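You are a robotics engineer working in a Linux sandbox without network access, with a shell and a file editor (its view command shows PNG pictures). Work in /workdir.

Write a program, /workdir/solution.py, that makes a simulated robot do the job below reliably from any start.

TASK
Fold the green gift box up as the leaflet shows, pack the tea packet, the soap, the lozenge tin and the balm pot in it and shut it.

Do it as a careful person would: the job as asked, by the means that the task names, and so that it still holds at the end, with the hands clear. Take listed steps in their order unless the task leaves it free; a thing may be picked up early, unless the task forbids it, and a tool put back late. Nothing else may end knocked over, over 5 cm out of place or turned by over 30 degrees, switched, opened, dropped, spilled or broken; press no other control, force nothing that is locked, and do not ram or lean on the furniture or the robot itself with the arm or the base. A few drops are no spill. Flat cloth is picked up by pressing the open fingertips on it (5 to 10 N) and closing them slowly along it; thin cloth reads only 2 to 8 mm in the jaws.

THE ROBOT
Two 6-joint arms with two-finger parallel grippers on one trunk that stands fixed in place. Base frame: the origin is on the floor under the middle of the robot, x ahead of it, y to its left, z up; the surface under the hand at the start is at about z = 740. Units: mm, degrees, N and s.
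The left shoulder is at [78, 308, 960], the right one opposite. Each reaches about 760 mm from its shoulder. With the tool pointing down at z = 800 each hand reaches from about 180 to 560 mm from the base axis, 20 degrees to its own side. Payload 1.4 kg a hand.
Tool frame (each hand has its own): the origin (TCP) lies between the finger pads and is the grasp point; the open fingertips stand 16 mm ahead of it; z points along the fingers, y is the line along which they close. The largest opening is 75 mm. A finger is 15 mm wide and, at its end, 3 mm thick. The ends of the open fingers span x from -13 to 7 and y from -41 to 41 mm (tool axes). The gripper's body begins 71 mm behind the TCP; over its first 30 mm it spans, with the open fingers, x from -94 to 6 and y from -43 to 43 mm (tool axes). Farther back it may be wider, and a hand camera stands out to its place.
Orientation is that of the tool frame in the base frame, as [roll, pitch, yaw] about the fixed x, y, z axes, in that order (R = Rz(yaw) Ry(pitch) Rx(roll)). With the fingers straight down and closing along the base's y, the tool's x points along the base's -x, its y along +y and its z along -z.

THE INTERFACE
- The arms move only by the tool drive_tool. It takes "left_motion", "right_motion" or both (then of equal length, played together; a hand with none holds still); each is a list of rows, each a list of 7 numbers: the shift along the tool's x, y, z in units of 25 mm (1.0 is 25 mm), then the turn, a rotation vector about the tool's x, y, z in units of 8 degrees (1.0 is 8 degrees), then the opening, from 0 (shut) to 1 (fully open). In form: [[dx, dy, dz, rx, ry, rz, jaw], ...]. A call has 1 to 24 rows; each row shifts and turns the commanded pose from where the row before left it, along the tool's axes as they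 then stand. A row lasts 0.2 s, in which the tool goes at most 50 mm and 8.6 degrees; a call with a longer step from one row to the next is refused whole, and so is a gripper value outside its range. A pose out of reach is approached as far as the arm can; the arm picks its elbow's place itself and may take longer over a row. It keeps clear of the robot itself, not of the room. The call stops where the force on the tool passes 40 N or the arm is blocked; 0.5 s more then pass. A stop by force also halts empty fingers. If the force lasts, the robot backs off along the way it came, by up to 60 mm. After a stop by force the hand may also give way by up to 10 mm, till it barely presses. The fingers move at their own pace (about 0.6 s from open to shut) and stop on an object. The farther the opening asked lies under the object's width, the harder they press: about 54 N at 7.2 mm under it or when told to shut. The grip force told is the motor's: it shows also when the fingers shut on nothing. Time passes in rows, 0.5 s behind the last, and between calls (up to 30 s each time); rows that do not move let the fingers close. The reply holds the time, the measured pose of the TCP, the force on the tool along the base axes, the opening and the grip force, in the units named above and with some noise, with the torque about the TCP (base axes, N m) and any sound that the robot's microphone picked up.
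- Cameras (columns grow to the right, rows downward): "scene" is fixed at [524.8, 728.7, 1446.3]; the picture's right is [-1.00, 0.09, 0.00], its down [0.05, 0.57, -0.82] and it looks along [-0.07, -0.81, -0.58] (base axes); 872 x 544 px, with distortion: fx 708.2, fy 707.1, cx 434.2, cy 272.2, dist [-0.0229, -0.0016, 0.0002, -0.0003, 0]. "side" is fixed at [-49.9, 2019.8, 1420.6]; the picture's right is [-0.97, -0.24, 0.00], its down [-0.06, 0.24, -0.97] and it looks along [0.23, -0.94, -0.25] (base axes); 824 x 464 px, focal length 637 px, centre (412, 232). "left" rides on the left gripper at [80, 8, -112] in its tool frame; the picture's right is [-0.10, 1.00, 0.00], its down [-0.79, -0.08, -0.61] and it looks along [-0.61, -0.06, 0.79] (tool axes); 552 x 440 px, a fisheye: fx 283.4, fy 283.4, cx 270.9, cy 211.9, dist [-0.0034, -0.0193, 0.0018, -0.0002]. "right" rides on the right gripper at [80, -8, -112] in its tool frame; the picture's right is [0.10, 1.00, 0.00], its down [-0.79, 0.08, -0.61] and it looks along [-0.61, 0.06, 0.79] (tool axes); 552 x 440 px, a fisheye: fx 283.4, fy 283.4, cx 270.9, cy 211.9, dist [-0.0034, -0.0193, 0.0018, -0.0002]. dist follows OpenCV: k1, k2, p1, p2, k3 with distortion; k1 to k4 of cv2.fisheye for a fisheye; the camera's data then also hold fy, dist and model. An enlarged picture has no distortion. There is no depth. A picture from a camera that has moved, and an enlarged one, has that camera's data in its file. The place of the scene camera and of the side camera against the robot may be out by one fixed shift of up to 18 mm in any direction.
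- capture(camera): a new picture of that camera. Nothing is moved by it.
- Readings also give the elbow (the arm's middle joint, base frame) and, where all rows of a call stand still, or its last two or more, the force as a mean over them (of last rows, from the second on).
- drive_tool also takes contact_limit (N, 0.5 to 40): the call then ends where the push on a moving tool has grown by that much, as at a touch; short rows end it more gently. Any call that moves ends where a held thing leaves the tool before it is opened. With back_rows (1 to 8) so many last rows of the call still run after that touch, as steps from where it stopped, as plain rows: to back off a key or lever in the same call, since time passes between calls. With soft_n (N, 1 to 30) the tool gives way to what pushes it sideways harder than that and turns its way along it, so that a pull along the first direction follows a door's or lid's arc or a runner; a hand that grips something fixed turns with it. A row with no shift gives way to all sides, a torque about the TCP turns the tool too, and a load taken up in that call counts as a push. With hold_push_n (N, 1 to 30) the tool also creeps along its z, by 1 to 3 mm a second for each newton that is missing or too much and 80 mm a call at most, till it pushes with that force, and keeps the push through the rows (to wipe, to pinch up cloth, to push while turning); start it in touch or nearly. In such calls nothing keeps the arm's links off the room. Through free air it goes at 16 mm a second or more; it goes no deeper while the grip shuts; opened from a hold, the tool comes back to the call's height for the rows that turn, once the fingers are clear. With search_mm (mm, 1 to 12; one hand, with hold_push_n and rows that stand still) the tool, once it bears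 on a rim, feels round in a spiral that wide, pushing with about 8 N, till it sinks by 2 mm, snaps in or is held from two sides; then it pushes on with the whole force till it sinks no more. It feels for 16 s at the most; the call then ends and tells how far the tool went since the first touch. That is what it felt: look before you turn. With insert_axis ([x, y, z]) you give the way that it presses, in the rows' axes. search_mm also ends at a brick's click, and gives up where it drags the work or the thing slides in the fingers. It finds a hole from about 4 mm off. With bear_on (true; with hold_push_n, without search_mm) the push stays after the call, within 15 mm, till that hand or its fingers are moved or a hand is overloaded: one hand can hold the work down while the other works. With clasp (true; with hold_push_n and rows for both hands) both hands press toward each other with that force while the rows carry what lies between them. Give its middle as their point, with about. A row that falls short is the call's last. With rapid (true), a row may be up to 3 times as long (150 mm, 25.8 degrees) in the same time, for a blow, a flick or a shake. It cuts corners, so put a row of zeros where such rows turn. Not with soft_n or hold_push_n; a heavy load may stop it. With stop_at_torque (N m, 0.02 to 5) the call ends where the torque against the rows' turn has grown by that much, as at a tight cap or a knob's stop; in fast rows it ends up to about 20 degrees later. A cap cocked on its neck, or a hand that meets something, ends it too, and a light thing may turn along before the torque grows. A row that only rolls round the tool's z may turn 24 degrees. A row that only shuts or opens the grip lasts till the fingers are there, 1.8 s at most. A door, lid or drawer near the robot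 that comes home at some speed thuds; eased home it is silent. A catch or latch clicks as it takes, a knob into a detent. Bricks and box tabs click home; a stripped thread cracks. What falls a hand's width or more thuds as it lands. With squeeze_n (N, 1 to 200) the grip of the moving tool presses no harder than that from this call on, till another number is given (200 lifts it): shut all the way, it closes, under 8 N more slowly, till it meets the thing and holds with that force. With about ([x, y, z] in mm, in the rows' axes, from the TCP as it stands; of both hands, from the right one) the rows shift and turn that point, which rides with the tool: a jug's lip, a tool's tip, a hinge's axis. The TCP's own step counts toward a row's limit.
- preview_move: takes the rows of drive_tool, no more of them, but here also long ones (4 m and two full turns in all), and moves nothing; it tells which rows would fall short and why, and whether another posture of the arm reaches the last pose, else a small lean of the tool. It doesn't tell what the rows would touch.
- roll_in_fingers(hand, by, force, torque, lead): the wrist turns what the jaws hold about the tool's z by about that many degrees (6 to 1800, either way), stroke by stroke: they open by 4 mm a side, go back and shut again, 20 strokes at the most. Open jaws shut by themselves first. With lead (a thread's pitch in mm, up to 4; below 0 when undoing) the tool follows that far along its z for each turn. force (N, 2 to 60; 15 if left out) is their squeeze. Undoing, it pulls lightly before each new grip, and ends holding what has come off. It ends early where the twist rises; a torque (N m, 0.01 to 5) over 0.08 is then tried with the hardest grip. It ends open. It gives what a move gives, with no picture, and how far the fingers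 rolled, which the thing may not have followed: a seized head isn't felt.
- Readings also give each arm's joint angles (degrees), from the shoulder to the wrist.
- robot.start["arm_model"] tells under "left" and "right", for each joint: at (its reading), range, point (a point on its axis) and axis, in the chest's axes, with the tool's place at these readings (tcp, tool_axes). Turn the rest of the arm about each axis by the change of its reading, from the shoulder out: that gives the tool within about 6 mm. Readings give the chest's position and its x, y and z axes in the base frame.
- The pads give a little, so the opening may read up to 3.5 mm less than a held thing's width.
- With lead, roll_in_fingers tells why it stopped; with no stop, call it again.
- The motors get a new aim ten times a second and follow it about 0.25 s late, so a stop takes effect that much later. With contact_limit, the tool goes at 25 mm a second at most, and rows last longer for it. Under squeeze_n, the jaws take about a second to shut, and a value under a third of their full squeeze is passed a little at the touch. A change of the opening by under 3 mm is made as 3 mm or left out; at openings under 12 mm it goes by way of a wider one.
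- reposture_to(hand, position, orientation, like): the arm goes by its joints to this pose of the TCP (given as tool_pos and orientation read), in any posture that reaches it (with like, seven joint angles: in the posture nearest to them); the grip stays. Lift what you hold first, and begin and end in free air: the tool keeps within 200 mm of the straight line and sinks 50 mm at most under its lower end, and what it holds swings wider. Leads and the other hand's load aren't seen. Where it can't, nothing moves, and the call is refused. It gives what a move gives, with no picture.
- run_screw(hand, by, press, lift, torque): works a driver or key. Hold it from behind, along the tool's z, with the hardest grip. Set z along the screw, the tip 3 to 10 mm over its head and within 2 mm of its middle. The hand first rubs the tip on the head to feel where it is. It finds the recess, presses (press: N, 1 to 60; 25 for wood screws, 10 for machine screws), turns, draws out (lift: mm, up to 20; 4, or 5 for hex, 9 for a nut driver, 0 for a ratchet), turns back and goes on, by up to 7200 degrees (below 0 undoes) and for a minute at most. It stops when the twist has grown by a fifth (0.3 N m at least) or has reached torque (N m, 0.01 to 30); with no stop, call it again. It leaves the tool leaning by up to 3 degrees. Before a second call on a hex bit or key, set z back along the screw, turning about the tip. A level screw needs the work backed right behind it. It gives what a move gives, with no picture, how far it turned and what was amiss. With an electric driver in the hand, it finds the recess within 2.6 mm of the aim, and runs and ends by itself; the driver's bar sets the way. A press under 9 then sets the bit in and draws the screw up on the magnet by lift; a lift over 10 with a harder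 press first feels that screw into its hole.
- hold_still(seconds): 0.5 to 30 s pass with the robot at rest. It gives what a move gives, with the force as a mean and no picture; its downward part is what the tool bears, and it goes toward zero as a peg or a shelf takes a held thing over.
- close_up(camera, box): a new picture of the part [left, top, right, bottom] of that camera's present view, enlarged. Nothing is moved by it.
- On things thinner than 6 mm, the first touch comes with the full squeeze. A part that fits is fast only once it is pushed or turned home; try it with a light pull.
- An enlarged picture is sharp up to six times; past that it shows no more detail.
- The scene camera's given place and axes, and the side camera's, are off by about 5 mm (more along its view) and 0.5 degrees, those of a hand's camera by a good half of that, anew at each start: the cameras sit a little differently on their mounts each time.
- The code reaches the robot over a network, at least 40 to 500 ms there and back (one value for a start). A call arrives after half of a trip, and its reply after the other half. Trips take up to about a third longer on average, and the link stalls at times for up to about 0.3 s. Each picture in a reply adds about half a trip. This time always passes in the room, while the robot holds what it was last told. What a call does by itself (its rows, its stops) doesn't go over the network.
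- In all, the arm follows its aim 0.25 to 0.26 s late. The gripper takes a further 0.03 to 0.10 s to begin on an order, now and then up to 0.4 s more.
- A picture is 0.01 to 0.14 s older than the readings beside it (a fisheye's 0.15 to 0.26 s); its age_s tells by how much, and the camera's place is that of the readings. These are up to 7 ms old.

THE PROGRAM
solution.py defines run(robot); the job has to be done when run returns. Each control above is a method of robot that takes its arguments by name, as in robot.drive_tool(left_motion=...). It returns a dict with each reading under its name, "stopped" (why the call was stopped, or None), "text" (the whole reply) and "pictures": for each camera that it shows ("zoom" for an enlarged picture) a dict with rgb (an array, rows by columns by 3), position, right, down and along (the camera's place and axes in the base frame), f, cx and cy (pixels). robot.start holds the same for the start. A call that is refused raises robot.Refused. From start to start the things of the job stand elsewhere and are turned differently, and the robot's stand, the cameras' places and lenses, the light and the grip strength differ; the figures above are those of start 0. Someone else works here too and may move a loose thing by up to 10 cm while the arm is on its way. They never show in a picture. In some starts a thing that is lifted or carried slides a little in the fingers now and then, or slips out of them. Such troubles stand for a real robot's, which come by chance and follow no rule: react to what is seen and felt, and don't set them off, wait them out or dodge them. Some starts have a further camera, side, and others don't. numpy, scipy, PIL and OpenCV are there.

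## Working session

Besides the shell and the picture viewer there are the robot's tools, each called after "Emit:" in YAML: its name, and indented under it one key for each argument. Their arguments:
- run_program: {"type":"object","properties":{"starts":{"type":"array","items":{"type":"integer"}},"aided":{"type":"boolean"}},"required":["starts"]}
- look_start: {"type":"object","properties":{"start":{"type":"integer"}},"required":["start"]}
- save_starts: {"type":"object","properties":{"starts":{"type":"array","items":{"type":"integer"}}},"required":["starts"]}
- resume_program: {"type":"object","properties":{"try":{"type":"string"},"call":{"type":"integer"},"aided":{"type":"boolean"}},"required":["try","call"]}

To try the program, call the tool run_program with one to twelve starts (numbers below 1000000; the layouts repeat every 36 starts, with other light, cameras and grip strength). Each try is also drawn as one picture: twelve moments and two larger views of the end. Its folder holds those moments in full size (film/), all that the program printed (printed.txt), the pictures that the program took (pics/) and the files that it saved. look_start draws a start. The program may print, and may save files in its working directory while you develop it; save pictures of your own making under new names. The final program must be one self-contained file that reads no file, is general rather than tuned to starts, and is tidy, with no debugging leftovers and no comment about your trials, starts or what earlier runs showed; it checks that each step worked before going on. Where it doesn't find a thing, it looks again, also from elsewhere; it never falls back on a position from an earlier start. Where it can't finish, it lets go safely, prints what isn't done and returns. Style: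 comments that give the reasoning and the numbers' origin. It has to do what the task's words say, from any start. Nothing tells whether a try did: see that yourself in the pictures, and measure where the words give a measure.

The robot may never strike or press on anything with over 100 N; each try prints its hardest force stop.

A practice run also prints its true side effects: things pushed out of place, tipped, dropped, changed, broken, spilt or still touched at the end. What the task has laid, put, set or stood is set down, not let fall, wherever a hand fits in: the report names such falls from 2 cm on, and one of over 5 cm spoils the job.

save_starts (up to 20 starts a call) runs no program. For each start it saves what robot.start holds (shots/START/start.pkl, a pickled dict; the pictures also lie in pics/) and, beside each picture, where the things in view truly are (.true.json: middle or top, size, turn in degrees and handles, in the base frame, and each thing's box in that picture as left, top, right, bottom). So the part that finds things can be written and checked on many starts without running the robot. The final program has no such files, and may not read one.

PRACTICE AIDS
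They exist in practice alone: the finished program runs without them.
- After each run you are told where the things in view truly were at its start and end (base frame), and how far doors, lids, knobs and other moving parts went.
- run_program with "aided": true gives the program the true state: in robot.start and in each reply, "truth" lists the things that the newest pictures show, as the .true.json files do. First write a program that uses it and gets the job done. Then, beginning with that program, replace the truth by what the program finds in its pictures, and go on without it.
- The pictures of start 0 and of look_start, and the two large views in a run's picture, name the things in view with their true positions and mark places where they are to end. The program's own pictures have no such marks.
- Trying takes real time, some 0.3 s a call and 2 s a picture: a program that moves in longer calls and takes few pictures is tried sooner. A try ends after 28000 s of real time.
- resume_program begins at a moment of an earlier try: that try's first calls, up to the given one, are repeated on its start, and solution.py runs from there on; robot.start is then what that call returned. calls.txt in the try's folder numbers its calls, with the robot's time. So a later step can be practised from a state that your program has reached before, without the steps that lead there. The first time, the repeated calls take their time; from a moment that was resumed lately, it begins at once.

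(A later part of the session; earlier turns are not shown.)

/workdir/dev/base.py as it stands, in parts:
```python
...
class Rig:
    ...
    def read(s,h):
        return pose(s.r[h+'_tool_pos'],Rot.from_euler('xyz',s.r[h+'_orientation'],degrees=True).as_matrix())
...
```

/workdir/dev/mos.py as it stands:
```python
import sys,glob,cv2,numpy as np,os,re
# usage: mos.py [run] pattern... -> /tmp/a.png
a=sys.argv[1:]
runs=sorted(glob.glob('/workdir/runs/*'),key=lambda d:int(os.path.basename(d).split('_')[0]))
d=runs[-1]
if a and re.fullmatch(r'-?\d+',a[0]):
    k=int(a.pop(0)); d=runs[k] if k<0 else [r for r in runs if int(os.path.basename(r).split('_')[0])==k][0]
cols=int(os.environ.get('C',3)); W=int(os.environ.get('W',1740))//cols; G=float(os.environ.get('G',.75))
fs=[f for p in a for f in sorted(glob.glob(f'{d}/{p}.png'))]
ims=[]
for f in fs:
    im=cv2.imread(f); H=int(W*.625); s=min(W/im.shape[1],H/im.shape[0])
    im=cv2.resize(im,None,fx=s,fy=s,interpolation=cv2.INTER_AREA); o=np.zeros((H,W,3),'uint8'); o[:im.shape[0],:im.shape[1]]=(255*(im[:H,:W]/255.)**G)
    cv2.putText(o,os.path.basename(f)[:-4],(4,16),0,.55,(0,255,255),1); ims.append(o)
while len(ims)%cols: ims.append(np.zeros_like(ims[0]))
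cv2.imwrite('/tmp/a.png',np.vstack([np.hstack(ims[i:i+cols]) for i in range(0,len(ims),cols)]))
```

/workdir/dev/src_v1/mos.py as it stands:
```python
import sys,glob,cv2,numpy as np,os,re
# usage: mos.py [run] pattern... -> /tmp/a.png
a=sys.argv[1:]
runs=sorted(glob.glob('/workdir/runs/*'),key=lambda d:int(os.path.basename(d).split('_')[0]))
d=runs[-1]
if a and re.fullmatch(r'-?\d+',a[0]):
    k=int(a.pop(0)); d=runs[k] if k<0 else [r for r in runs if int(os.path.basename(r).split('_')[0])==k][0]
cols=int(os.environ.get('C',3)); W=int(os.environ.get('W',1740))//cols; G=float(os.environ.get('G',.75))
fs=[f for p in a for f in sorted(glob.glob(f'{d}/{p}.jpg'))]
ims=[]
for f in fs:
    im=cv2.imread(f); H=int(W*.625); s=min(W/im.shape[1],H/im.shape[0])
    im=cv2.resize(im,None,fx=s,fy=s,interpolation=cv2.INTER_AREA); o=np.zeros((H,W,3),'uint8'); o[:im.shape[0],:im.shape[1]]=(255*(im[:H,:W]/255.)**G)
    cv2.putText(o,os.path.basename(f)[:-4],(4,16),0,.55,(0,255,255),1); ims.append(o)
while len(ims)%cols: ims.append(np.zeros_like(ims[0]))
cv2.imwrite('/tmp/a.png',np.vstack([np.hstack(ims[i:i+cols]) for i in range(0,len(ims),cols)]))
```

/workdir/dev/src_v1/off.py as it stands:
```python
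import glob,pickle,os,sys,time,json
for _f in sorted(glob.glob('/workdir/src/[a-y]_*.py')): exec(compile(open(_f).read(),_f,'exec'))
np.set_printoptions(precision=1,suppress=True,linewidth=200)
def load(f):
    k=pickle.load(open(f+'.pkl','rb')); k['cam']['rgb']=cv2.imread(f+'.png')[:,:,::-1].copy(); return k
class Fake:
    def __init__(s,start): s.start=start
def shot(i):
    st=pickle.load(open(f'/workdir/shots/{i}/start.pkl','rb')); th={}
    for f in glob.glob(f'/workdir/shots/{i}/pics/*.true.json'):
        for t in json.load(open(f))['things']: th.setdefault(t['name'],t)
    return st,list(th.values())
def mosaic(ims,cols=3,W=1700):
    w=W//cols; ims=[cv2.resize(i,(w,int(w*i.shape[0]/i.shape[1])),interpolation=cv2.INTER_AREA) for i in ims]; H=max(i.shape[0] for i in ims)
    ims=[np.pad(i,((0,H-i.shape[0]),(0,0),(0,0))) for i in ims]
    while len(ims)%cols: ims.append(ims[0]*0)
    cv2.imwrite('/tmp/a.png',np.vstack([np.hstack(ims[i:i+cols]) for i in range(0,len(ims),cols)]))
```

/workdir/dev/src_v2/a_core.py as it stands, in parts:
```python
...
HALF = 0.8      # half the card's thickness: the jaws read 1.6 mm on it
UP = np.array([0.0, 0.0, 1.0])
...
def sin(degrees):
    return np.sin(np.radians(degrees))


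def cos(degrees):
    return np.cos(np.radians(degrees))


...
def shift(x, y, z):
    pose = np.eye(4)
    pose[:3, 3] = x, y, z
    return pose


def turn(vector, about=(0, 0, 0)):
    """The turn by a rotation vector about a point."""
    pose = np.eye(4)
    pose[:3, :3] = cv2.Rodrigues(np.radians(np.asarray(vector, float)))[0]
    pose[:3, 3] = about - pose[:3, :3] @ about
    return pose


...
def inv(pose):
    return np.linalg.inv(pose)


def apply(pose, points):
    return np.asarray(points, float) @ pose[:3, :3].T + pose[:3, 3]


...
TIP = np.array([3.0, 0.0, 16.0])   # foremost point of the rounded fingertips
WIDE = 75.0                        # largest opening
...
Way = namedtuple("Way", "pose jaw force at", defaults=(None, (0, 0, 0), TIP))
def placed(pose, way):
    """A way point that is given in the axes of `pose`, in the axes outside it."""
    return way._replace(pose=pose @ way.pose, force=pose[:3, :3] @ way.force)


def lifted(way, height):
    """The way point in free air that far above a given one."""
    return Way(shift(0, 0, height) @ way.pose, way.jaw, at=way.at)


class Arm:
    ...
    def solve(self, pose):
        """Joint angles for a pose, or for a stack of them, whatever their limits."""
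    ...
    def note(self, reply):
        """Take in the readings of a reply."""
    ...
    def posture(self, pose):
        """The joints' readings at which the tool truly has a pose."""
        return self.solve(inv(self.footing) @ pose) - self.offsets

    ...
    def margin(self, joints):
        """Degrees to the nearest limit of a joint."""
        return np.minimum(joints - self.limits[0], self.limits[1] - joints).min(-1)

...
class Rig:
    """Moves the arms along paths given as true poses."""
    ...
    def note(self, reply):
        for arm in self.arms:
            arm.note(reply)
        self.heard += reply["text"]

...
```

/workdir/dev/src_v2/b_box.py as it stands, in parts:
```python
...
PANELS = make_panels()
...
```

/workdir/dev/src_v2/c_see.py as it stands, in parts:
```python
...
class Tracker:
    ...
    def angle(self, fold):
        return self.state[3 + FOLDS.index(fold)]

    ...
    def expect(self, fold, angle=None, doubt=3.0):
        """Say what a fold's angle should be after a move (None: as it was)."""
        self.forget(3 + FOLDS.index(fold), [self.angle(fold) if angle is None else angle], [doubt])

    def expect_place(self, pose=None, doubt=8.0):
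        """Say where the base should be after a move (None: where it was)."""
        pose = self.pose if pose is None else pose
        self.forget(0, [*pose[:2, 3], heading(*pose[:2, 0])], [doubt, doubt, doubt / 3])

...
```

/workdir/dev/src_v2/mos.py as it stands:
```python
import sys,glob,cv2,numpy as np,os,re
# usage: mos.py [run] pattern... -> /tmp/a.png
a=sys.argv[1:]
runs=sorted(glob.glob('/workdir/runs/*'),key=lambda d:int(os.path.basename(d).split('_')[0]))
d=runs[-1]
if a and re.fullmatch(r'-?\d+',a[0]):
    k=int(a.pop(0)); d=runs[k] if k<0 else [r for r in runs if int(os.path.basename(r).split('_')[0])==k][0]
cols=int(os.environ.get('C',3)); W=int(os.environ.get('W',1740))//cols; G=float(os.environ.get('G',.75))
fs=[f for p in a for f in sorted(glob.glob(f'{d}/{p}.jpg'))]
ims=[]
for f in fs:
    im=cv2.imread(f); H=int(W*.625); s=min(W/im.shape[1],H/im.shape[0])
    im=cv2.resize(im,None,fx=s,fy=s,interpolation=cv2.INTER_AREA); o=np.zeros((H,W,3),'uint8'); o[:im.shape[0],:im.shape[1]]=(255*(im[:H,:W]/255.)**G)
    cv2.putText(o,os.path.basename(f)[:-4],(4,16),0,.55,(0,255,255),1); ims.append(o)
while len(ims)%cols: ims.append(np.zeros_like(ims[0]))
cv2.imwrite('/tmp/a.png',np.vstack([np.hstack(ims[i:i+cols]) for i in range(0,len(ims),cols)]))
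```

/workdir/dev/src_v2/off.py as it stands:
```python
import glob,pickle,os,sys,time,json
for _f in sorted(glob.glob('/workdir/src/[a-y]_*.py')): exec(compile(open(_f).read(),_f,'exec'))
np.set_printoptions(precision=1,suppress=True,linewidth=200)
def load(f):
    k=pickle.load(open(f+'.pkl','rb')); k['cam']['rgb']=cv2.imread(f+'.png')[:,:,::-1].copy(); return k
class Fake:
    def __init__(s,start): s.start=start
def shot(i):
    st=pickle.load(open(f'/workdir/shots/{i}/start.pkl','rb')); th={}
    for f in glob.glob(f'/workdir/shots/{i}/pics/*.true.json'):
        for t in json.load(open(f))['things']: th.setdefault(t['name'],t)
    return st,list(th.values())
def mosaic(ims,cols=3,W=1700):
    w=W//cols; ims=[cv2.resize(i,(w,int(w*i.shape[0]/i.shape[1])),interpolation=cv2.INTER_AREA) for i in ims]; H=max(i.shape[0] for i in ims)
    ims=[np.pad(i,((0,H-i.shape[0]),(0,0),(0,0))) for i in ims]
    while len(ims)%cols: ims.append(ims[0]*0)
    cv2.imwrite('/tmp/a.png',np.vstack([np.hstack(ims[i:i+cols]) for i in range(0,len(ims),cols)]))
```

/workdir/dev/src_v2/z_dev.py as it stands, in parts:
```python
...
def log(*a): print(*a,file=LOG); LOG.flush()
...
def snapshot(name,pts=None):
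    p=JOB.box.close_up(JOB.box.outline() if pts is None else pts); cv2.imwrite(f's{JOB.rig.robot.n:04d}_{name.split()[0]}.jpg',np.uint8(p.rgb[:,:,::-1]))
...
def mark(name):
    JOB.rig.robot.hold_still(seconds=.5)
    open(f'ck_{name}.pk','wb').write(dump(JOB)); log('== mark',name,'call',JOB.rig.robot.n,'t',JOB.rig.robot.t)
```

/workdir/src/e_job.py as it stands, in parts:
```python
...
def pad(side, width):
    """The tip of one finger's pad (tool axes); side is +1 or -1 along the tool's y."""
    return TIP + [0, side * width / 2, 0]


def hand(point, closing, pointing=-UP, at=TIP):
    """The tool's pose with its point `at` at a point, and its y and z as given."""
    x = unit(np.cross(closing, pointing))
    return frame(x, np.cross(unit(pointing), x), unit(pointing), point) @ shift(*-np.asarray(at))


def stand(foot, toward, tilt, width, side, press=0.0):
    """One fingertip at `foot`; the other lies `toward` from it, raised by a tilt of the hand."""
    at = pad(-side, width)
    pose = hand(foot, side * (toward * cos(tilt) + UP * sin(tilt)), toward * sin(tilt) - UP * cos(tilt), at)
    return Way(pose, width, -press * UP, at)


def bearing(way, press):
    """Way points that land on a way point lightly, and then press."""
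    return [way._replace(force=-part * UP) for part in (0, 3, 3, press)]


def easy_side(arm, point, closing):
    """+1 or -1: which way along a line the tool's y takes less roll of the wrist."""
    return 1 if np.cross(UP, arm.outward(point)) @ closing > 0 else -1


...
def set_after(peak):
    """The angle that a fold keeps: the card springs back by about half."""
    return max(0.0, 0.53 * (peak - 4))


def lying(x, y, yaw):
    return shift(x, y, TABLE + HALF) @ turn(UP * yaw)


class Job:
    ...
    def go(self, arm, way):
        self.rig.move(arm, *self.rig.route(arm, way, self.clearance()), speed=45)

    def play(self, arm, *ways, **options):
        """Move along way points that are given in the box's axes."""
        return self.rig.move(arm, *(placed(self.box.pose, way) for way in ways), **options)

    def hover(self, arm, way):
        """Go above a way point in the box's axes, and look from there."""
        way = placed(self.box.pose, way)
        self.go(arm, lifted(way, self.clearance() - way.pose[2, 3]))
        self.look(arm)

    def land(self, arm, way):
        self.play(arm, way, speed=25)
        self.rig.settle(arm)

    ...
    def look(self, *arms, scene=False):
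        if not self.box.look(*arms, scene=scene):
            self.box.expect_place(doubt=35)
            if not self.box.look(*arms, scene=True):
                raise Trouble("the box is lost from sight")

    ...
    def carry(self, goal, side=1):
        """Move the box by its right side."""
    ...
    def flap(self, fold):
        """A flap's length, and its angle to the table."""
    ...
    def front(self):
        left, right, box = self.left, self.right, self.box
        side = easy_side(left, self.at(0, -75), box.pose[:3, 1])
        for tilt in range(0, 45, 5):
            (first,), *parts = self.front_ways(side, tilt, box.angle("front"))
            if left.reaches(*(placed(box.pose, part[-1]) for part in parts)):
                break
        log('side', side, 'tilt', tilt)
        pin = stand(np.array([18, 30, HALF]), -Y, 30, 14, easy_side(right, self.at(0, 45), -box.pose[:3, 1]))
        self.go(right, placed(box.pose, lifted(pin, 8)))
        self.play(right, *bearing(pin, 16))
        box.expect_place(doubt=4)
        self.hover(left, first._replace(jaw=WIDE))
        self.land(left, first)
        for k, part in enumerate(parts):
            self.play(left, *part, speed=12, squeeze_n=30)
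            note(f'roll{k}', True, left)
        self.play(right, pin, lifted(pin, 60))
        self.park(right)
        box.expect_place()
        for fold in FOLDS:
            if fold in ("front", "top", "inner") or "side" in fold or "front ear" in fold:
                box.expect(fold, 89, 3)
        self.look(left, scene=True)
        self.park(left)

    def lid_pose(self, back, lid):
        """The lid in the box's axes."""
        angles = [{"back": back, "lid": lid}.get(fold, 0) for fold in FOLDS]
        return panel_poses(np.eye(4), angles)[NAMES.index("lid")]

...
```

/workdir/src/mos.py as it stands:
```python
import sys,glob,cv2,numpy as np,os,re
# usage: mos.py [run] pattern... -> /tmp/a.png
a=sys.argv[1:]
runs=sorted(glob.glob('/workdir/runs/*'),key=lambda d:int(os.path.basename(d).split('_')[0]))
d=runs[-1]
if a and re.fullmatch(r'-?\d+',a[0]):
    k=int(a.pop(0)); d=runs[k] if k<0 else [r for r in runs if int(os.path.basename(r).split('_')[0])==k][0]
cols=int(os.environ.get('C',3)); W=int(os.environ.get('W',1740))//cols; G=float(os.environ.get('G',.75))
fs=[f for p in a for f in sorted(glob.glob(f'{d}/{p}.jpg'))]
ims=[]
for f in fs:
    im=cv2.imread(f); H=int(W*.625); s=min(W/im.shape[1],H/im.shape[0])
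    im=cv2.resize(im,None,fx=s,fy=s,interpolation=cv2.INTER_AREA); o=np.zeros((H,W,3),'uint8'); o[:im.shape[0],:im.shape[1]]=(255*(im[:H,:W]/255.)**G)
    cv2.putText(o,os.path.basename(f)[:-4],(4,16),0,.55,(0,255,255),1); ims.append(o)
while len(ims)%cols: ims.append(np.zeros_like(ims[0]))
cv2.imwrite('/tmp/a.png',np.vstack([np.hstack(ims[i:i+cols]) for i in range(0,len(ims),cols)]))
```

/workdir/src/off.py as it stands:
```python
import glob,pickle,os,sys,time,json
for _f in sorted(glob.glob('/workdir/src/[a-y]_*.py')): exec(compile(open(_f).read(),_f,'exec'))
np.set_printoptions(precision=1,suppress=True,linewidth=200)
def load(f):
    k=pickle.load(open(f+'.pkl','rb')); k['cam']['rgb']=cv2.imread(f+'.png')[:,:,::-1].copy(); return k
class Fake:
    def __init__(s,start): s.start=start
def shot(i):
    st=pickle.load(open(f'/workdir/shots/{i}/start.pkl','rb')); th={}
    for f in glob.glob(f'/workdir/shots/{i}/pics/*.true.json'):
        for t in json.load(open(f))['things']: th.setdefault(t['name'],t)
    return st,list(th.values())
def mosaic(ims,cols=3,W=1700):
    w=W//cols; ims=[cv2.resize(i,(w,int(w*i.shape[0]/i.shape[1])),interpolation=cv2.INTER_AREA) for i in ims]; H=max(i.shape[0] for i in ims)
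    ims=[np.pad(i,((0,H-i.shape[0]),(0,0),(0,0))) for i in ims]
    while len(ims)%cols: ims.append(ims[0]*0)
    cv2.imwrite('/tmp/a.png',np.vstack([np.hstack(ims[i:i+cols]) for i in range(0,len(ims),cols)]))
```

View /workdir/start0/pics/000_scene.png

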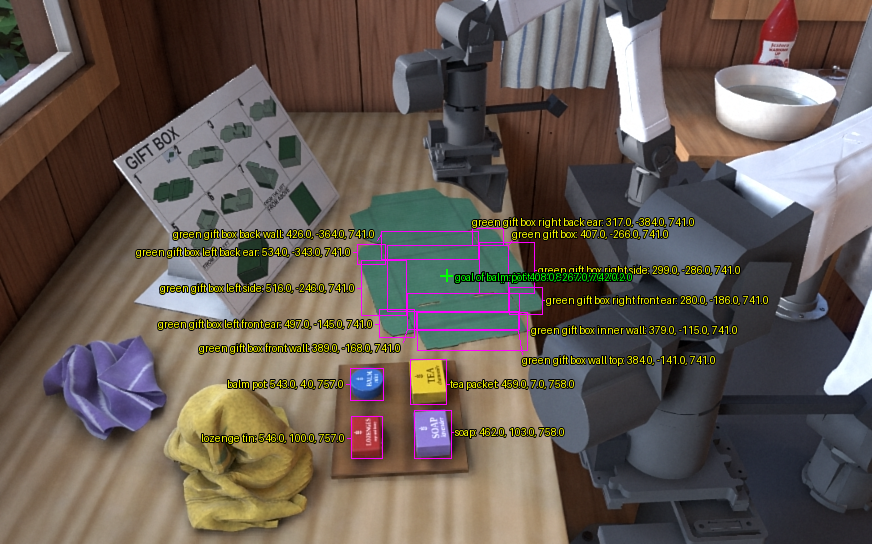

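View /tmp/a.png

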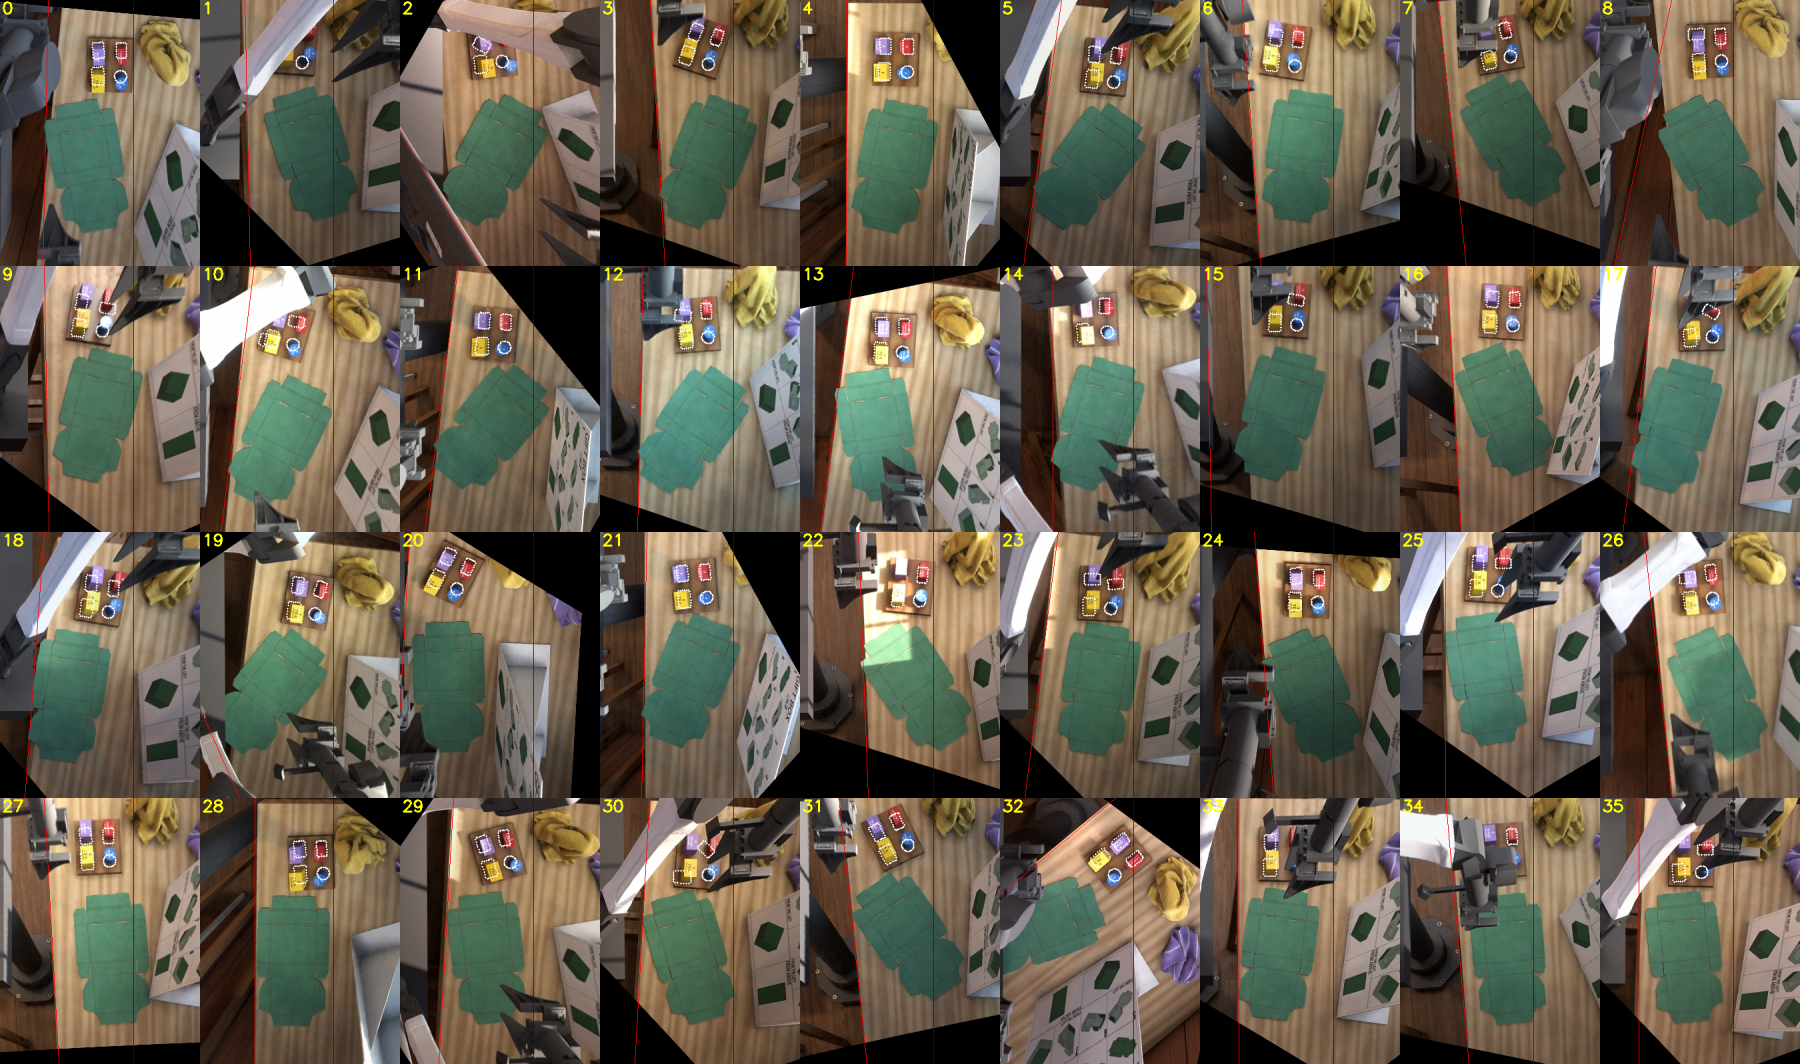

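```bash
cd /workdir/src
cat > e6.py <<'E'
def flatten(self,fold,side,hold):
    arm, box, panel = self.right, self.box, PANELS[fold]
    length, start = self.flap(fold)
    inside = length + 7
    def way(tilt, width, press=0.0, foot=inside):
        return stand(panel.hinge + HALF * UP - foot * panel.out, panel.out, tilt, width, side, press)
    wide = way(6, WIDE, foot=min(inside, WIDE - length * cos(start) - 15))
    log('margin',[round(float(arm.margin(arm.posture(box.pose@w.pose)))) for w in (wide,way(24,20))],wide.pose[:3,0])
    self.hover(arm, wide)
    self.land(arm, lifted(wide, 6))
    self.play(arm, lifted(way(8, WIDE), 4), *bearing(way(8, WIDE), 18), speed=10)
    self.play(arm, way(24, 62, 18), *(way(24, w, 18) for w in range(56, 19, -6)), squeeze_n=25)
    flat = way(4, 22, 18)
    self.play(arm, flat, flat._replace(at=TIP))
    self.rig.robot.hold_still(seconds=hold)
    note('flat')
    self.play(arm, way(24, 20, 10), *(way(24, w, 8) for w in range(30, 76, 9)), way(8, WIDE),lifted(way(12, WIDE, foot=45), 20), lifted(way(0, WIDE, foot=45), length + 50))
    box.expect_place(); box.expect(fold, 95, 8)
    self.look(arm, scene=True)
def tip_tray(self,by=85):
    right, box = self.right, self.box
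    hinge = PANELS["back"].hinge + 80 * X
    first = hand((86.3, 45, 24), -X, -UP * cos(18) + Y * sin(18))
    if first[1,0]<0: first = hand((86.3, 45, 24), X, -UP * cos(18) + Y * sin(18))
    def way(angle, jaw=0, press=0.0):
        pose = turn(-X * angle, hinge) @ first
        return Way(pose, jaw, -press * UP, apply(inv(pose), hinge))
    log('margins', [round(float(right.margin(right.posture(box.pose @ way(a).pose)))) for a in (0, 40, by)],first[:3,1])
    self.hover(right, way(0, WIDE))
    self.land(right, way(0, 45))
    self.play(right, way(0), squeeze_n=40)
    self.play(right, *(way(a, 0, 5) for a in np.linspace(0, by, 12)))
    self.rig.robot.hold_still(seconds=8)
    note('up', True)
    self.play(right, *(way(a, 0, 4) for a in np.linspace(by, 0, 12)), way(0), way(0, 45), way(0, 45), lifted(way(0, 45), 70))
    box.expect_place(doubt=10)
    box.expect("back", set_after(by), 10)
    self.look(right, scene=True)
def script(j):
    global TRUTH
    TRUTH=True
    j.carry(lying(415,-200,185))
    flatten(j,'right wing',1,6)
    flatten(j,'left wing',-1,6)
    mark('wings')
    tip_tray(j)
    snapshot('tipped')
    mark('tipped')
E
python3 - <<'E'
exec(open('/workdir/src/off.py').read())
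for f,s in(('right wing',1),('left wing',-1)):
    print(stand(np.zeros(3),PANELS[f].out,0,75,s).pose[:3,0])
E
./mk e6.py 040 flat
```

```text
[0. 1. 0.]
[0. 1. 0.]
resume 040_start6 564
```

Emit:
resume_program:
  try: "040_start6"
  call: 564
  aided: true

```text
start 6: the program ran to its end; ended at 1110 s after 48 calls; force stops 0; side effects: none; picture: runs/044_start6/film.png
truly, at the start (base frame, mm): green gift box middle [497.0, -212.0, 741.0], turned 171.0 degrees; tea packet middle [379.0, 76.0, 758.0], turned -97.0 degrees; green gift box inside top [497.0, -214.0, 742.0], turned 171.0 degrees; soap middle [395.0, 170.0, 758.0], turned -97.0 degrees; lozenge tin middle [478.0, 156.0, 757.0], turned -97.0 degrees; balm pot middle [462.0, 62.0, 757.0], turned -99.0 degrees; green gift box right side middle [388.0, -195.0, 741.0], turned to 0.0 degrees (shut 90.0, open 0.0); green gift box right back ear middle [372.0, -293.0, 741.0], turned to 0.0 degrees (shut 90.0, open 0.0); goods board middle [429.0, 116.0, 744.0], turned -99.0 degrees; green gift box right front ear middle [404.0, -94.0, 741.0], turned to -0.0 degrees (shut 90.0, open 0.0); green gift box back wall middle [481.0, -311.0, 741.0], turned to -0.0 degrees (shut 90.0, open 0.0); green gift box right lid wing middle [365.0, -392.0, 741.0], turned to 0.0 degrees (shut 90.0, open 0.0); green gift box front wall middle [513.0, -113.0, 741.0], turned to -0.0 degrees (shut 90.0, open 0.0); green gift box wall top middle [517.0, -87.0, 741.0], turned to -0.0 degrees (shut 90.0, open 0.0); green gift box inner wall middle [521.0, -60.0, 741.0], turned to -0.0 degrees (shut 90.0, open 0.0); green gift box lid middle [466.0, -405.0, 741.0], turned to 0.0 degrees (shut 90.0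, open 0.0)
truly, at the end (base frame, mm): green gift box middle [417.0, -194.0, 741.0], turned -175.0 degrees; tea packet middle [380.0, 77.0, 758.0], turned -97.0 degrees; green gift box inside top [417.0, -195.0, 742.0], turned -175.0 degrees; soap middle [395.0, 171.0, 758.0], turned -97.0 degrees; lozenge tin middle [478.0, 158.0, 757.0], turned -97.0 degrees; balm pot middle [463.0, 63.0, 757.0], turned -99.0 degrees; green gift box right side middle [331.0, -201.0, 766.0], turned to 91.4 degrees (shut 90.0, open 0.0); green gift box right back ear middle [364.0, -273.0, 765.0], turned to 85.3 degrees (shut 90.0, open 0.0); green gift box right front ear middle [355.0, -126.0, 765.0], turned to 89.6 degrees (shut 90.0, open 0.0); green gift box back wall middle [425.0, -293.0, 745.0], turned to 9.8 degrees (shut 90.0, open 0.0); green gift box wall top middle [411.0, -121.0, 790.0], turned to 78.6 degrees (shut 90.0, open 0.0); green gift box inner wall middle [411.0, -125.0, 767.0], turned to 100.4 degrees (shut 90.0, open 0.0); green gift box front wall middle [411.0, -118.0, 766.0], turned to 89.5 degrees (shut 90.0, open 0.0); green gift box right lid wing middle [354.0, -392.0, 784.0], turned to 102.4 degrees (shut 90.0, open 0.0); green gift box left back ear middle [483.0, -267.0, 766.0], turned to 79.3 degrees (shut 90.0, open 0.0); green gift box lid middle [432.0, -386.0, 765.0], turned to 2.9 degrees (shut 90.0, open 0.0)
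truly, parts that move: green gift box right side turns from 90 (shut) to 0 (open) degrees: 0 at the start, 0 to 91.6 on the way, 91.4 at the end; green gift box right back ear turns from 90 (shut) to 0 (open) degrees: 0 at the start, 0 to 88.1 on the way, 85.3 at the end; green gift box right front ear turns from 90 (shut) to 0 (open) degrees: -0 at the start, -0 to 89.6 on the way, 89.6 at the end; green gift box back wall turns from 90 (shut) to 0 (open) degrees: -0 at the start, -0.1 to 34.5 on the way, 9.8 at the end; green gift box right lid wing turns from 90 (shut) to 0 (open) degrees: 0 at the start, 0 to 172 on the way, 102.4 at the end; green gift box front wall turns from 90 (shut) to 0 (open) degrees: -0 at the start, -0 to 89.5 on the way, 89.5 at the end; green gift box wall top turns from 90 (shut) to 0 (open) degrees: -0 at the start, -0 to 84 on the way, 78.6 at the end; green gift box inner wall turns from 90 (shut) to 0 (open) degrees: -0 at the start, -0 to 100.4 on the way, 100.4 at the end
```

```bash
cd /workdir/src; ./lg; C=2 W=1400 python3 mos.py 's*'
```

```text
== runs/044_start6
568 carried r[89,19,17] lag[-2,-1,1] F[-2,-2,-2] w2/19 | 416 -197 185 fro:89 top:84 inn:95 rs:89 rfe:90 rbe:82 ls:89 lfe:90 lbe:74
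571 seen | 416 -197 185 
571  look rs  295/324 414 -200 185 fro:87 top:87 inn:89 tuc:104 rs:89 rfe:78 rbe:82 rw:75 ls:89 lfe:85 lbe:74 lw:64  ERR top:3 inn:-6 rfe:-12 lfe:-5
margin [15, 19] [0. 1. 0.]
573  look r  124/155 414 -200 185 fro:87 top:87 inn:89 tuc:104 rs:89 rfe:78 rbe:82 rw:75 ls:89 lfe:85 lbe:74 lw:64  ERR rfe:-12
581 flat r[44,210,3] lag[0,-0,-2] F[-2,0,18] w22/1 | 415 -196 185 tuc:104 rw:172 lw:63
584 seen | 415 -196 185 rw:102
584  look rs  292/339 413 -200 185 fro:87 top:87 inn:89 tuc:104 rs:89 rfe:78 rbe:82 rw:103 ls:88 lfe:85 lbe:74 lw:64  ERR rfe:-12
margin [19, 17] [0. 1. 0.]
586  look r  122/147 413 -200 185 fro:87 top:87 inn:89 tuc:104 rs:89 rfe:78 rbe:82 rw:103 ls:88 lfe:85 lbe:74 lw:64  ERR lfe:-5
594 flat r[-44,206,2] lag[-0,4,-0] F[4,1,21] w22/0 | 416 -196 185 lw:172
597 seen | 416 -196 185 lw:102
597  look rs  258/295 414 -200 185 fro:87 top:87 inn:89 tuc:104 rs:89 rfe:78 rbe:82 rw:103 ls:88 lfe:85 lbe:74 lw:101  ERR top:3
== mark wings call 598 t 1078.1
margins [52, 26, -27] [1. 0. 0.]
600  look r  83/95 414 -200 185 fro:87 top:87 inn:89 tuc:104 rs:89 rfe:78 rbe:82 rw:103 ls:88 lfe:85 lbe:74 lw:101  ERR top:3 inn:-6 rfe:-12
607 up r[73,104,52] lag[13,-7,-19] F[-2,-7,15] w11/34 | 442 -276 178 tilt34 top:79 inn:100 bac:34 lid:4 rs:92 rbe:88 lbe:84
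610 seen | 417 -194 185 bac:10 rbe:85 lbe:79
610  look rs  206/258 415 -196 185 fro:88 top:87 inn:89 bac:12 tuc:104 rs:91 rfe:78 rbe:82 rw:103 ls:89 lfe:85 lbe:79 lw:102  ERR top:8 inn:-11 rfe:-12 rbe:-4
== mark tipped call 612 t 1109.7
end 1109.7 real 176
```

View /tmp/a.png

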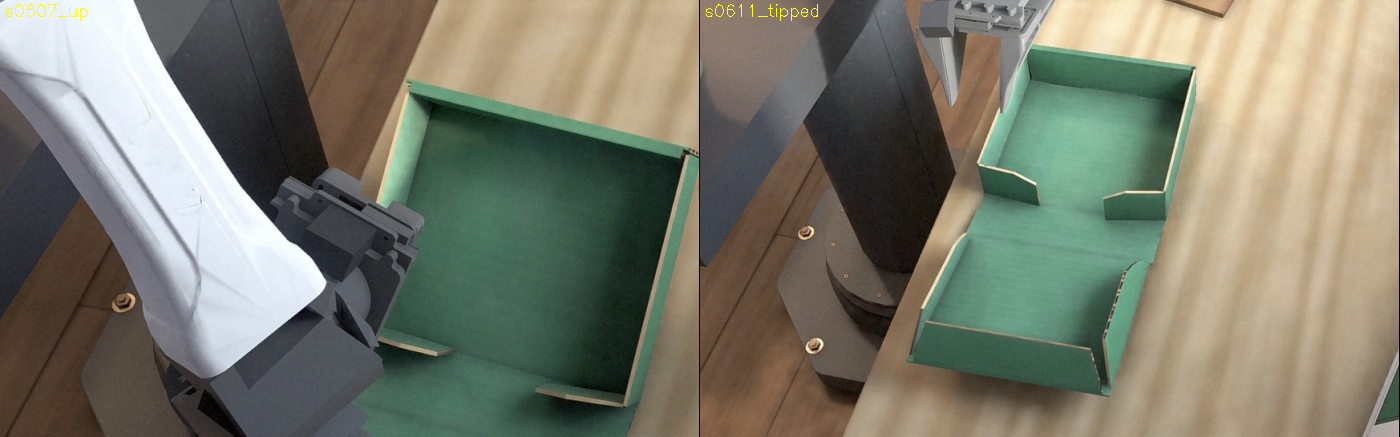

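```bash
cd /workdir/src; cat > e6.py <<'E'
def tip_tray(self,by=85):
    right, box = self.right, self.box
    hinge = PANELS["back"].hinge + 80 * X
    first = hand((86.3, 10, 22), -X, -UP * cos(47) + Y * sin(47))
    def way(angle, jaw=0, press=0.0):
        pose = turn(-X * angle, hinge) @ first
        return Way(pose, jaw, -press * UP, apply(inv(pose), hinge))
    log('margins', [round(float(right.margin(right.posture(box.pose @ way(a).pose)))) for a in (0, 40, by)],first[:3,0])
    self.hover(right, way(0, WIDE))
    self.land(right, way(0, 45))
    self.play(right, way(0), squeeze_n=40)
    self.play(right, *(way(a, 0, 4) for a in np.linspace(0, by, 12)))
    self.rig.robot.hold_still(seconds=8)
    note('up', True)
    self.play(right, *(way(a, 0, 3) for a in np.linspace(by, 0, 12)), way(0), way(0, 45), way(0, 45), lifted(way(0, 45), 70))
    box.expect_place(doubt=10)
    box.expect("back", set_after(by), 10)
    self.look(right, scene=True)
def shut(self):
    left, right, box = self.left, self.right, self.box
    side = easy_side(left, self.at(0, -75), box.pose[:3, 1])
    fence = Way(hand((10, -80, 25), side * Y, Y * sin(45) - UP * cos(45)), 3)
    side = easy_side(right, self.at(0, 150), box.pose[:3, 1])
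    def way(back, lid, lean, radius=120, push=0.0, width=3, close=0, off=0):
        pose = self.lid_pose(back, lid)
        point = apply(pose, (0, 124.3 + radius, -3 - off))
        at = pad(-side, width)
        return Way(hand(point, side * (Y * cos(lean) - UP * sin(lean)), (-Y * sin(lean) - UP * cos(lean)) * cos(20) - X * sin(20), at), width, pose[:3, 2] * push - close * Y, at)
    back = box.angle("back")
    lean = max(25, 85 - back)
    keys=[(back,0,lean,120,0,3,0,22),(back+5,0,lean,120,.3,3,0,0),(90,0,25,118,1,3,0,0),(90,30,25,105,1.2,3,0,0),(90,50,25,85,1.5,40,0,0),
          (90,68,30,66,2,WIDE,1,0),(90,78,24,67,2.5,WIDE,2,0),(90,90,15,70,5,WIDE,3,0),(90,90,15,70,16,WIDE,3,0)]
    log('margins', [round(float(right.margin(right.posture(box.pose @ way(*k).pose)))) for k in keys])
    self.go(right, placed(box.pose, way(back, 0, lean, 165, off=22)))
    self.land(right, way(*keys[0]))
    self.go(left, placed(box.pose, fence._replace(pose=shift(0, -15, 0) @ fence.pose)))
    self.land(left, fence)
    note('under', True)
    for k,(a,b) in enumerate(zip(keys,keys[1:])):
        self.play(right, *(way(*v) for v in np.linspace(a,b,5)[1:]), speed=12)
        note(f'shut{k}', k>0)
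    self.play(right, way(90, 90, 15, 70, 0, WIDE), lifted(way(90, 90, 15, 55, 0, WIDE), 150))
    note('off', True)
def script(j):
    global TRUTH
    TRUTH=True
    tip_tray(j)
    mark('tipped')
    shut(j)
    snapshot('end')
E
./mk e6.py 044 wings
```

```text
resume 044_start6 598
```

Emit:
resume_program:
  try: "044_start6"
  call: 598
  aided: true

```text
start 6: the program ran to its end; ended at 1078 s after 0 calls; force stops 0; side effects: none; picture: runs/045_start6/film.png
truly, at the start (base frame, mm): green gift box middle [497.0, -212.0, 741.0], turned 171.0 degrees; tea packet middle [379.0, 76.0, 758.0], turned -97.0 degrees; green gift box inside top [497.0, -214.0, 742.0], turned 171.0 degrees; soap middle [395.0, 170.0, 758.0], turned -97.0 degrees; lozenge tin middle [478.0, 156.0, 757.0], turned -97.0 degrees; balm pot middle [462.0, 62.0, 757.0], turned -99.0 degrees; green gift box right side middle [388.0, -195.0, 741.0], turned to 0.0 degrees (shut 90.0, open 0.0); green gift box right back ear middle [372.0, -293.0, 741.0], turned to 0.0 degrees (shut 90.0, open 0.0); goods board middle [429.0, 116.0, 744.0], turned -99.0 degrees; green gift box right front ear middle [404.0, -94.0, 741.0], turned to -0.0 degrees (shut 90.0, open 0.0); green gift box back wall middle [481.0, -311.0, 741.0], turned to -0.0 degrees (shut 90.0, open 0.0); green gift box right lid wing middle [365.0, -392.0, 741.0], turned to 0.0 degrees (shut 90.0, open 0.0); green gift box front wall middle [513.0, -113.0, 741.0], turned to -0.0 degrees (shut 90.0, open 0.0); green gift box wall top middle [517.0, -87.0, 741.0], turned to -0.0 degrees (shut 90.0, open 0.0); green gift box inner wall middle [521.0, -60.0, 741.0], turned to -0.0 degrees (shut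 90.0, open 0.0); green gift box lid middle [466.0, -405.0, 741.0], turned to 0.0 degrees (shut 90.0, open 0.0)
truly, at the end (base frame, mm): green gift box middle [416.0, -196.0, 741.0], turned -175.0 degrees; tea packet middle [380.0, 77.0, 758.0], turned -97.0 degrees; green gift box inside top [416.0, -198.0, 743.0], turned -175.0 degrees; soap middle [395.0, 171.0, 758.0], turned -97.0 degrees; lozenge tin middle [478.0, 158.0, 757.0], turned -97.0 degrees; balm pot middle [463.0, 63.0, 757.0], turned -99.0 degrees; green gift box left lid wing middle [510.0, -388.0, 759.0], turned to 102.4 degrees (shut 90.0, open 0.0); green gift box lid flap middle [437.0, -457.0, 761.0], turned to 103.6 degrees (shut 90.0, open 0.0); green gift box lid middle [431.0, -391.0, 741.0], turned to 0.0 degrees (shut 90.0, open 0.0); green gift box left back ear middle [483.0, -271.0, 766.0], turned to 73.7 degrees (shut 90.0, open 0.0); green gift box back wall middle [424.0, -296.0, 741.0], turned to -0.1 degrees (shut 90.0, open 0.0); green gift box right lid wing middle [354.0, -401.0, 760.0], turned to 102.5 degrees (shut 90.0, open 0.0); green gift box right back ear middle [362.0, -277.0, 766.0], turned to 81.9 degrees (shut 90.0, open 0.0); green gift box left side middle [502.0, -189.0, 766.0], turned to 88.9 degrees (shut 90.0, open 0.0); green gift box right side middle [329.0, -203.0, 766.0], turned to 89.3 degrees (shut 90.0, open 0.0); green gift box wall top middle [410.0, -123.0, 790.0], turned to 84.0 degrees (shut 90.0, open 0.0)
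truly, parts that move: green gift box right side turns from 90 (shut) to 0 (open) degrees: 0 at the start, 0 to 89.3 on the way, 89.3 at the end; green gift box right back ear turns from 90 (shut) to 0 (open) degrees: 0 at the start, 0 to 81.9 on the way, 81.9 at the end; green gift box right front ear turns from 90 (shut) to 0 (open) degrees: -0 at the start, -0 to 89.6 on the way, 89.6 at the end; green gift box back wall turns from 90 (shut) to 0 (open) degrees: -0 at the start, -0.1 to 0.1 on the way, -0.1 at the end; green gift box right lid wing turns from 90 (shut) to 0 (open) degrees: 0 at the start, 0 to 172 on the way, 102.5 at the end; green gift box front wall turns from 90 (shut) to 0 (open) degrees: -0 at the start, -0 to 89.4 on the way, 89.4 at the end; green gift box wall top turns from 90 (shut) to 0 (open) degrees: -0 at the start, -0 to 84 on the way, 84 at the end; green gift box inner wall turns from 90 (shut) to 0 (open) degrees: -0 at the start, -0 to 95.1 on the way, 95.1 at the end
```

```bash
cd /workdir/src; ./lg; C=4 W=1600 python3 mos.py 's*'
```

```text
== runs/045_start6
margins [-15, 23, 35] [ 0.  -0.7 -0.7]
Traceback (most recent call last):
  File "solution.py", line 1470, in run
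    try: script(JOB)
  File "solution.py", line 1522, in script
    tip_tray(j)
  File "solution.py", line 1484, in tip_tray
    self.hover(right, way(0, WIDE))
  File "solution.py", line 1077, in hover
    self.go(arm, lifted(way, self.clearance() - way.pose[2, 3]))
  File "solution.py", line 1068, in go
    self.rig.move(arm, *self.rig.route(arm, way, self.clearance()), speed=45)
  File "solution.py", line 338, in route
    raise Trouble(f"the {arm.name} hand does not reach {np.round(goal.pose[:3, 3])}")
<run_path>.Trouble: the right hand does not reach [ 328. -207.  830.]

end 0 real 0Traceback (most recent call last):
  File "/workdir/src/mos.py", line 16, in <module>
    cv2.imwrite('/tmp/a.png',np.vstack([np.hstack(ims[i:i+cols]) for i in range(0,len(ims),cols)]))
                             ~~~~~~~~~^^^^^^^^^^^^^^^^^^^^^^^^^^^^^^^^^^^^^^^^^^^^^^^^^^^^^^^^^^^^
    return _nx.concatenate(arrs, 0, dtype=dtype, casting=casting)
           ~~~~~~~~~~~~~~~^^^^^^^^^^^^^^^^^^^^^^^^^^^^^^^^^^^^^^^
ValueError: need at least one array to concatenate
```

View /tmp/a.png

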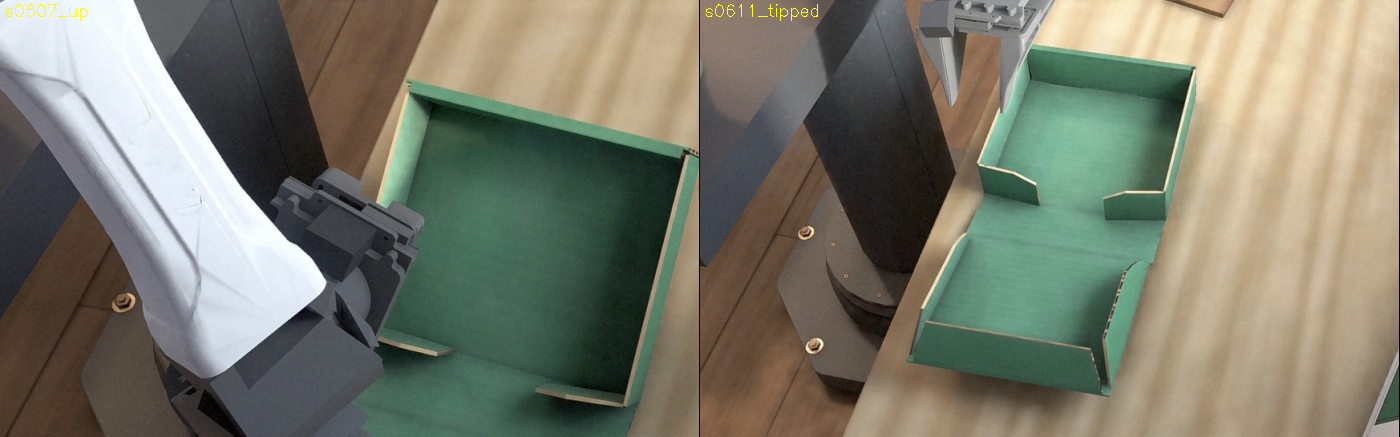

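```bash
cd /workdir/src; cat > t5.py <<'E'
exec(open('/workdir/src/off.py').read())
st,_=shot(6); rig=Rig(Fake(st)); R=rig.right
def show(name,ways):
    out=[]
    for x,y in((415,-200),(450,-260)):
      for yaw in (150,165,180,195,210):
        J=np.array([R.solve(lying(x,y,yaw)@w) for w in ways]); m=np.minimum(J-R.limits[0],R.limits[1]-J); i=np.unravel_index(m.argmin(),m.shape); out.append(f'{m.min():4.0f}({i[0]}J{i[1]+1})')
      out.append('|')
    print(name,*out)
h=PANELS['back'].hinge
for s in(1,-1):
  for lean in(47,35,25):
    f=hand((86.3*s,0,22),-X,-UP*cos(lean)+Y*sin(lean)); show(f'side{s} {lean}',[shift(0,0,70)@f]+[turn(-X*a,h)@f for a in(0,40,80)])
for lean,aside in((0,0),(0,20),(0,40)):
    f=hand((0,-72,22),-Y,-UP*cos(aside)-X*sin(aside)); show(f'front {aside}',[shift(0,0,70)@f]+[turn(-X*a,h)@f for a in(0,40,75)])
E
python3 t5.py
```

```text
side1 47  -44(0J6)  -33(0J6)  -20(0J6)   -1(0J6)   13(3J4) |  -36(0J6)  -24(0J6)   -6(0J6)   15(3J4)   -2(3J4) |
side1 35  -39(0J6)  -25(0J6)   -9(0J6)   11(0J6)    0(3J4) |  -29(0J6)  -14(0J6)    5(0J6)    3(3J4)  -29(3J4) |
side1 25  -35(0J6)  -19(0J6)   -1(0J6)    9(3J4)  -11(3J4) |  -24(0J6)   -6(0J6)   13(0J6)   -8(3J4)  -35(3J4) |
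side-1 47  -36(0J4)  -31(0J4)  -11(0J4)    0(3J4)  -15(3J4) |  -32(0J4)  -25(0J4)   -7(0J4)  -13(3J4)  -16(3J4) |
side-1 35  -22(0J6)  -10(0J6)    3(0J6)  -16(3J4)  -21(3J4) |  -24(0J4)  -10(0J4)  -12(3J4)  -19(3J4)  -24(3J4) |
side-1 25  -16(0J6)   -3(0J6)    8(3J4)  -22(3J4)  -28(3J4) |   -8(0J6)    4(0J4)  -18(3J4)  -25(3J4)  -31(3J4) |
front 0   14(3J5)   15(3J5)  -14(3J4)  -51(3J4)  -56(3J4) |   13(3J5)   -3(3J4)  -47(3J4)  -54(3J4)  -57(3J4) |
front 20   16(3J3)   16(3J5)   12(3J5)   -5(3J4)  -48(3J4) |   21(3J5)   13(3J5)   11(3J4)  -39(3J4)  -52(3J4) |
front 40   -5(3J4)   15(3J3)   18(3J5)   10(3J5)    6(3J4) |   11(3J4)   25(3J5)   13(3J5)   10(3J5)  -29(3J4) |
```

```bash
cd /workdir/src; python3 - <<'E'
s=open('e6.py').read()
s=s.replace('def tip_tray(self,by=85)','def tip_tray(self,by=78)').replace('.hinge + 80 * X','.hinge').replace('hand((86.3, 10, 22), -X, -UP * cos(47) + Y * sin(47))','hand((0, -72.6, 24), -Y, -UP * cos(33) - X * sin(33))').replace('squeeze_n=40','squeeze_n=30').replace('way(a, 0, 4)','way(a, 0, 4*sin(a))').replace('way(a, 0, 3)','way(a, 0, 3*sin(a))')
s=s.replace('* cos(20) - X * sin(20)','* cos(25) - X * sin(25)')
open('e6.py','w').write(s)
E
cat > t5.py <<'E'
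exec(open('/workdir/src/off.py').read())
st,_=shot(6); rig=Rig(Fake(st)); R=rig.right; B=lying(414,-200,185); side=-1
def way(back, lid, lean, radius=120, push=0.0, width=3, close=0, off=0):
    pose = Job.lid_pose(None,back, lid)
    point = apply(pose, (0, 124.3 + radius, -3 - off))
    at = pad(-side, width)
    return Way(hand(point, side * (Y * cos(lean) - UP * sin(lean)), (-Y * sin(lean) - UP * cos(lean)) * cos(25) - X * sin(25), at), width, pose[:3, 2] * push - close * Y, at)
back=42;lean=43
for k in [(back,0,lean,165,0,3,0,22),(back,0,lean,120,0,3,0,22),(90,0,25,118,1,3,0,0),(90,30,25,105,1.2,3,0,0),(90,50,25,85,1.5,40,0,0),(90,68,30,66,2,WIDE,1,0),(90,90,15,70,5,WIDE,3,0)]:
    J=R.solve(B@way(*k).pose); print(J,R.margin(J))
print(R.solve(shift(0,0,60)@B@way(back,0,lean,165,0,3,0,22).pose))
E
python3 t5.py; ./mk e6.py 044 wings
```

```text
[-38.5  48.8  69.1  72.2  42.3 -37.9] 15.753214125093123
[-35.2  45.   83.1  58.5  41.9 -33.1] 29.519849517429336
[-10.3  11.4 109.6  38.5  61.3  -4.4] 49.49630142189869
[ -1.4  10.5 117.5  27.4  64.7   4.9] 57.51002814854408
[ -2.   15.4 122.5  17.7  64.4   4.3] 52.47541062986724
[ -7.4  23.5 124.1  10.4  57.8   0.8] 50.851942299957415
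[  1.3  21.5 126.8   6.8  74.9   3. ] 48.15498601569031
[-38.5  46.4  59.5  84.2  42.3 -37.9]
resume 044_start6 598
```

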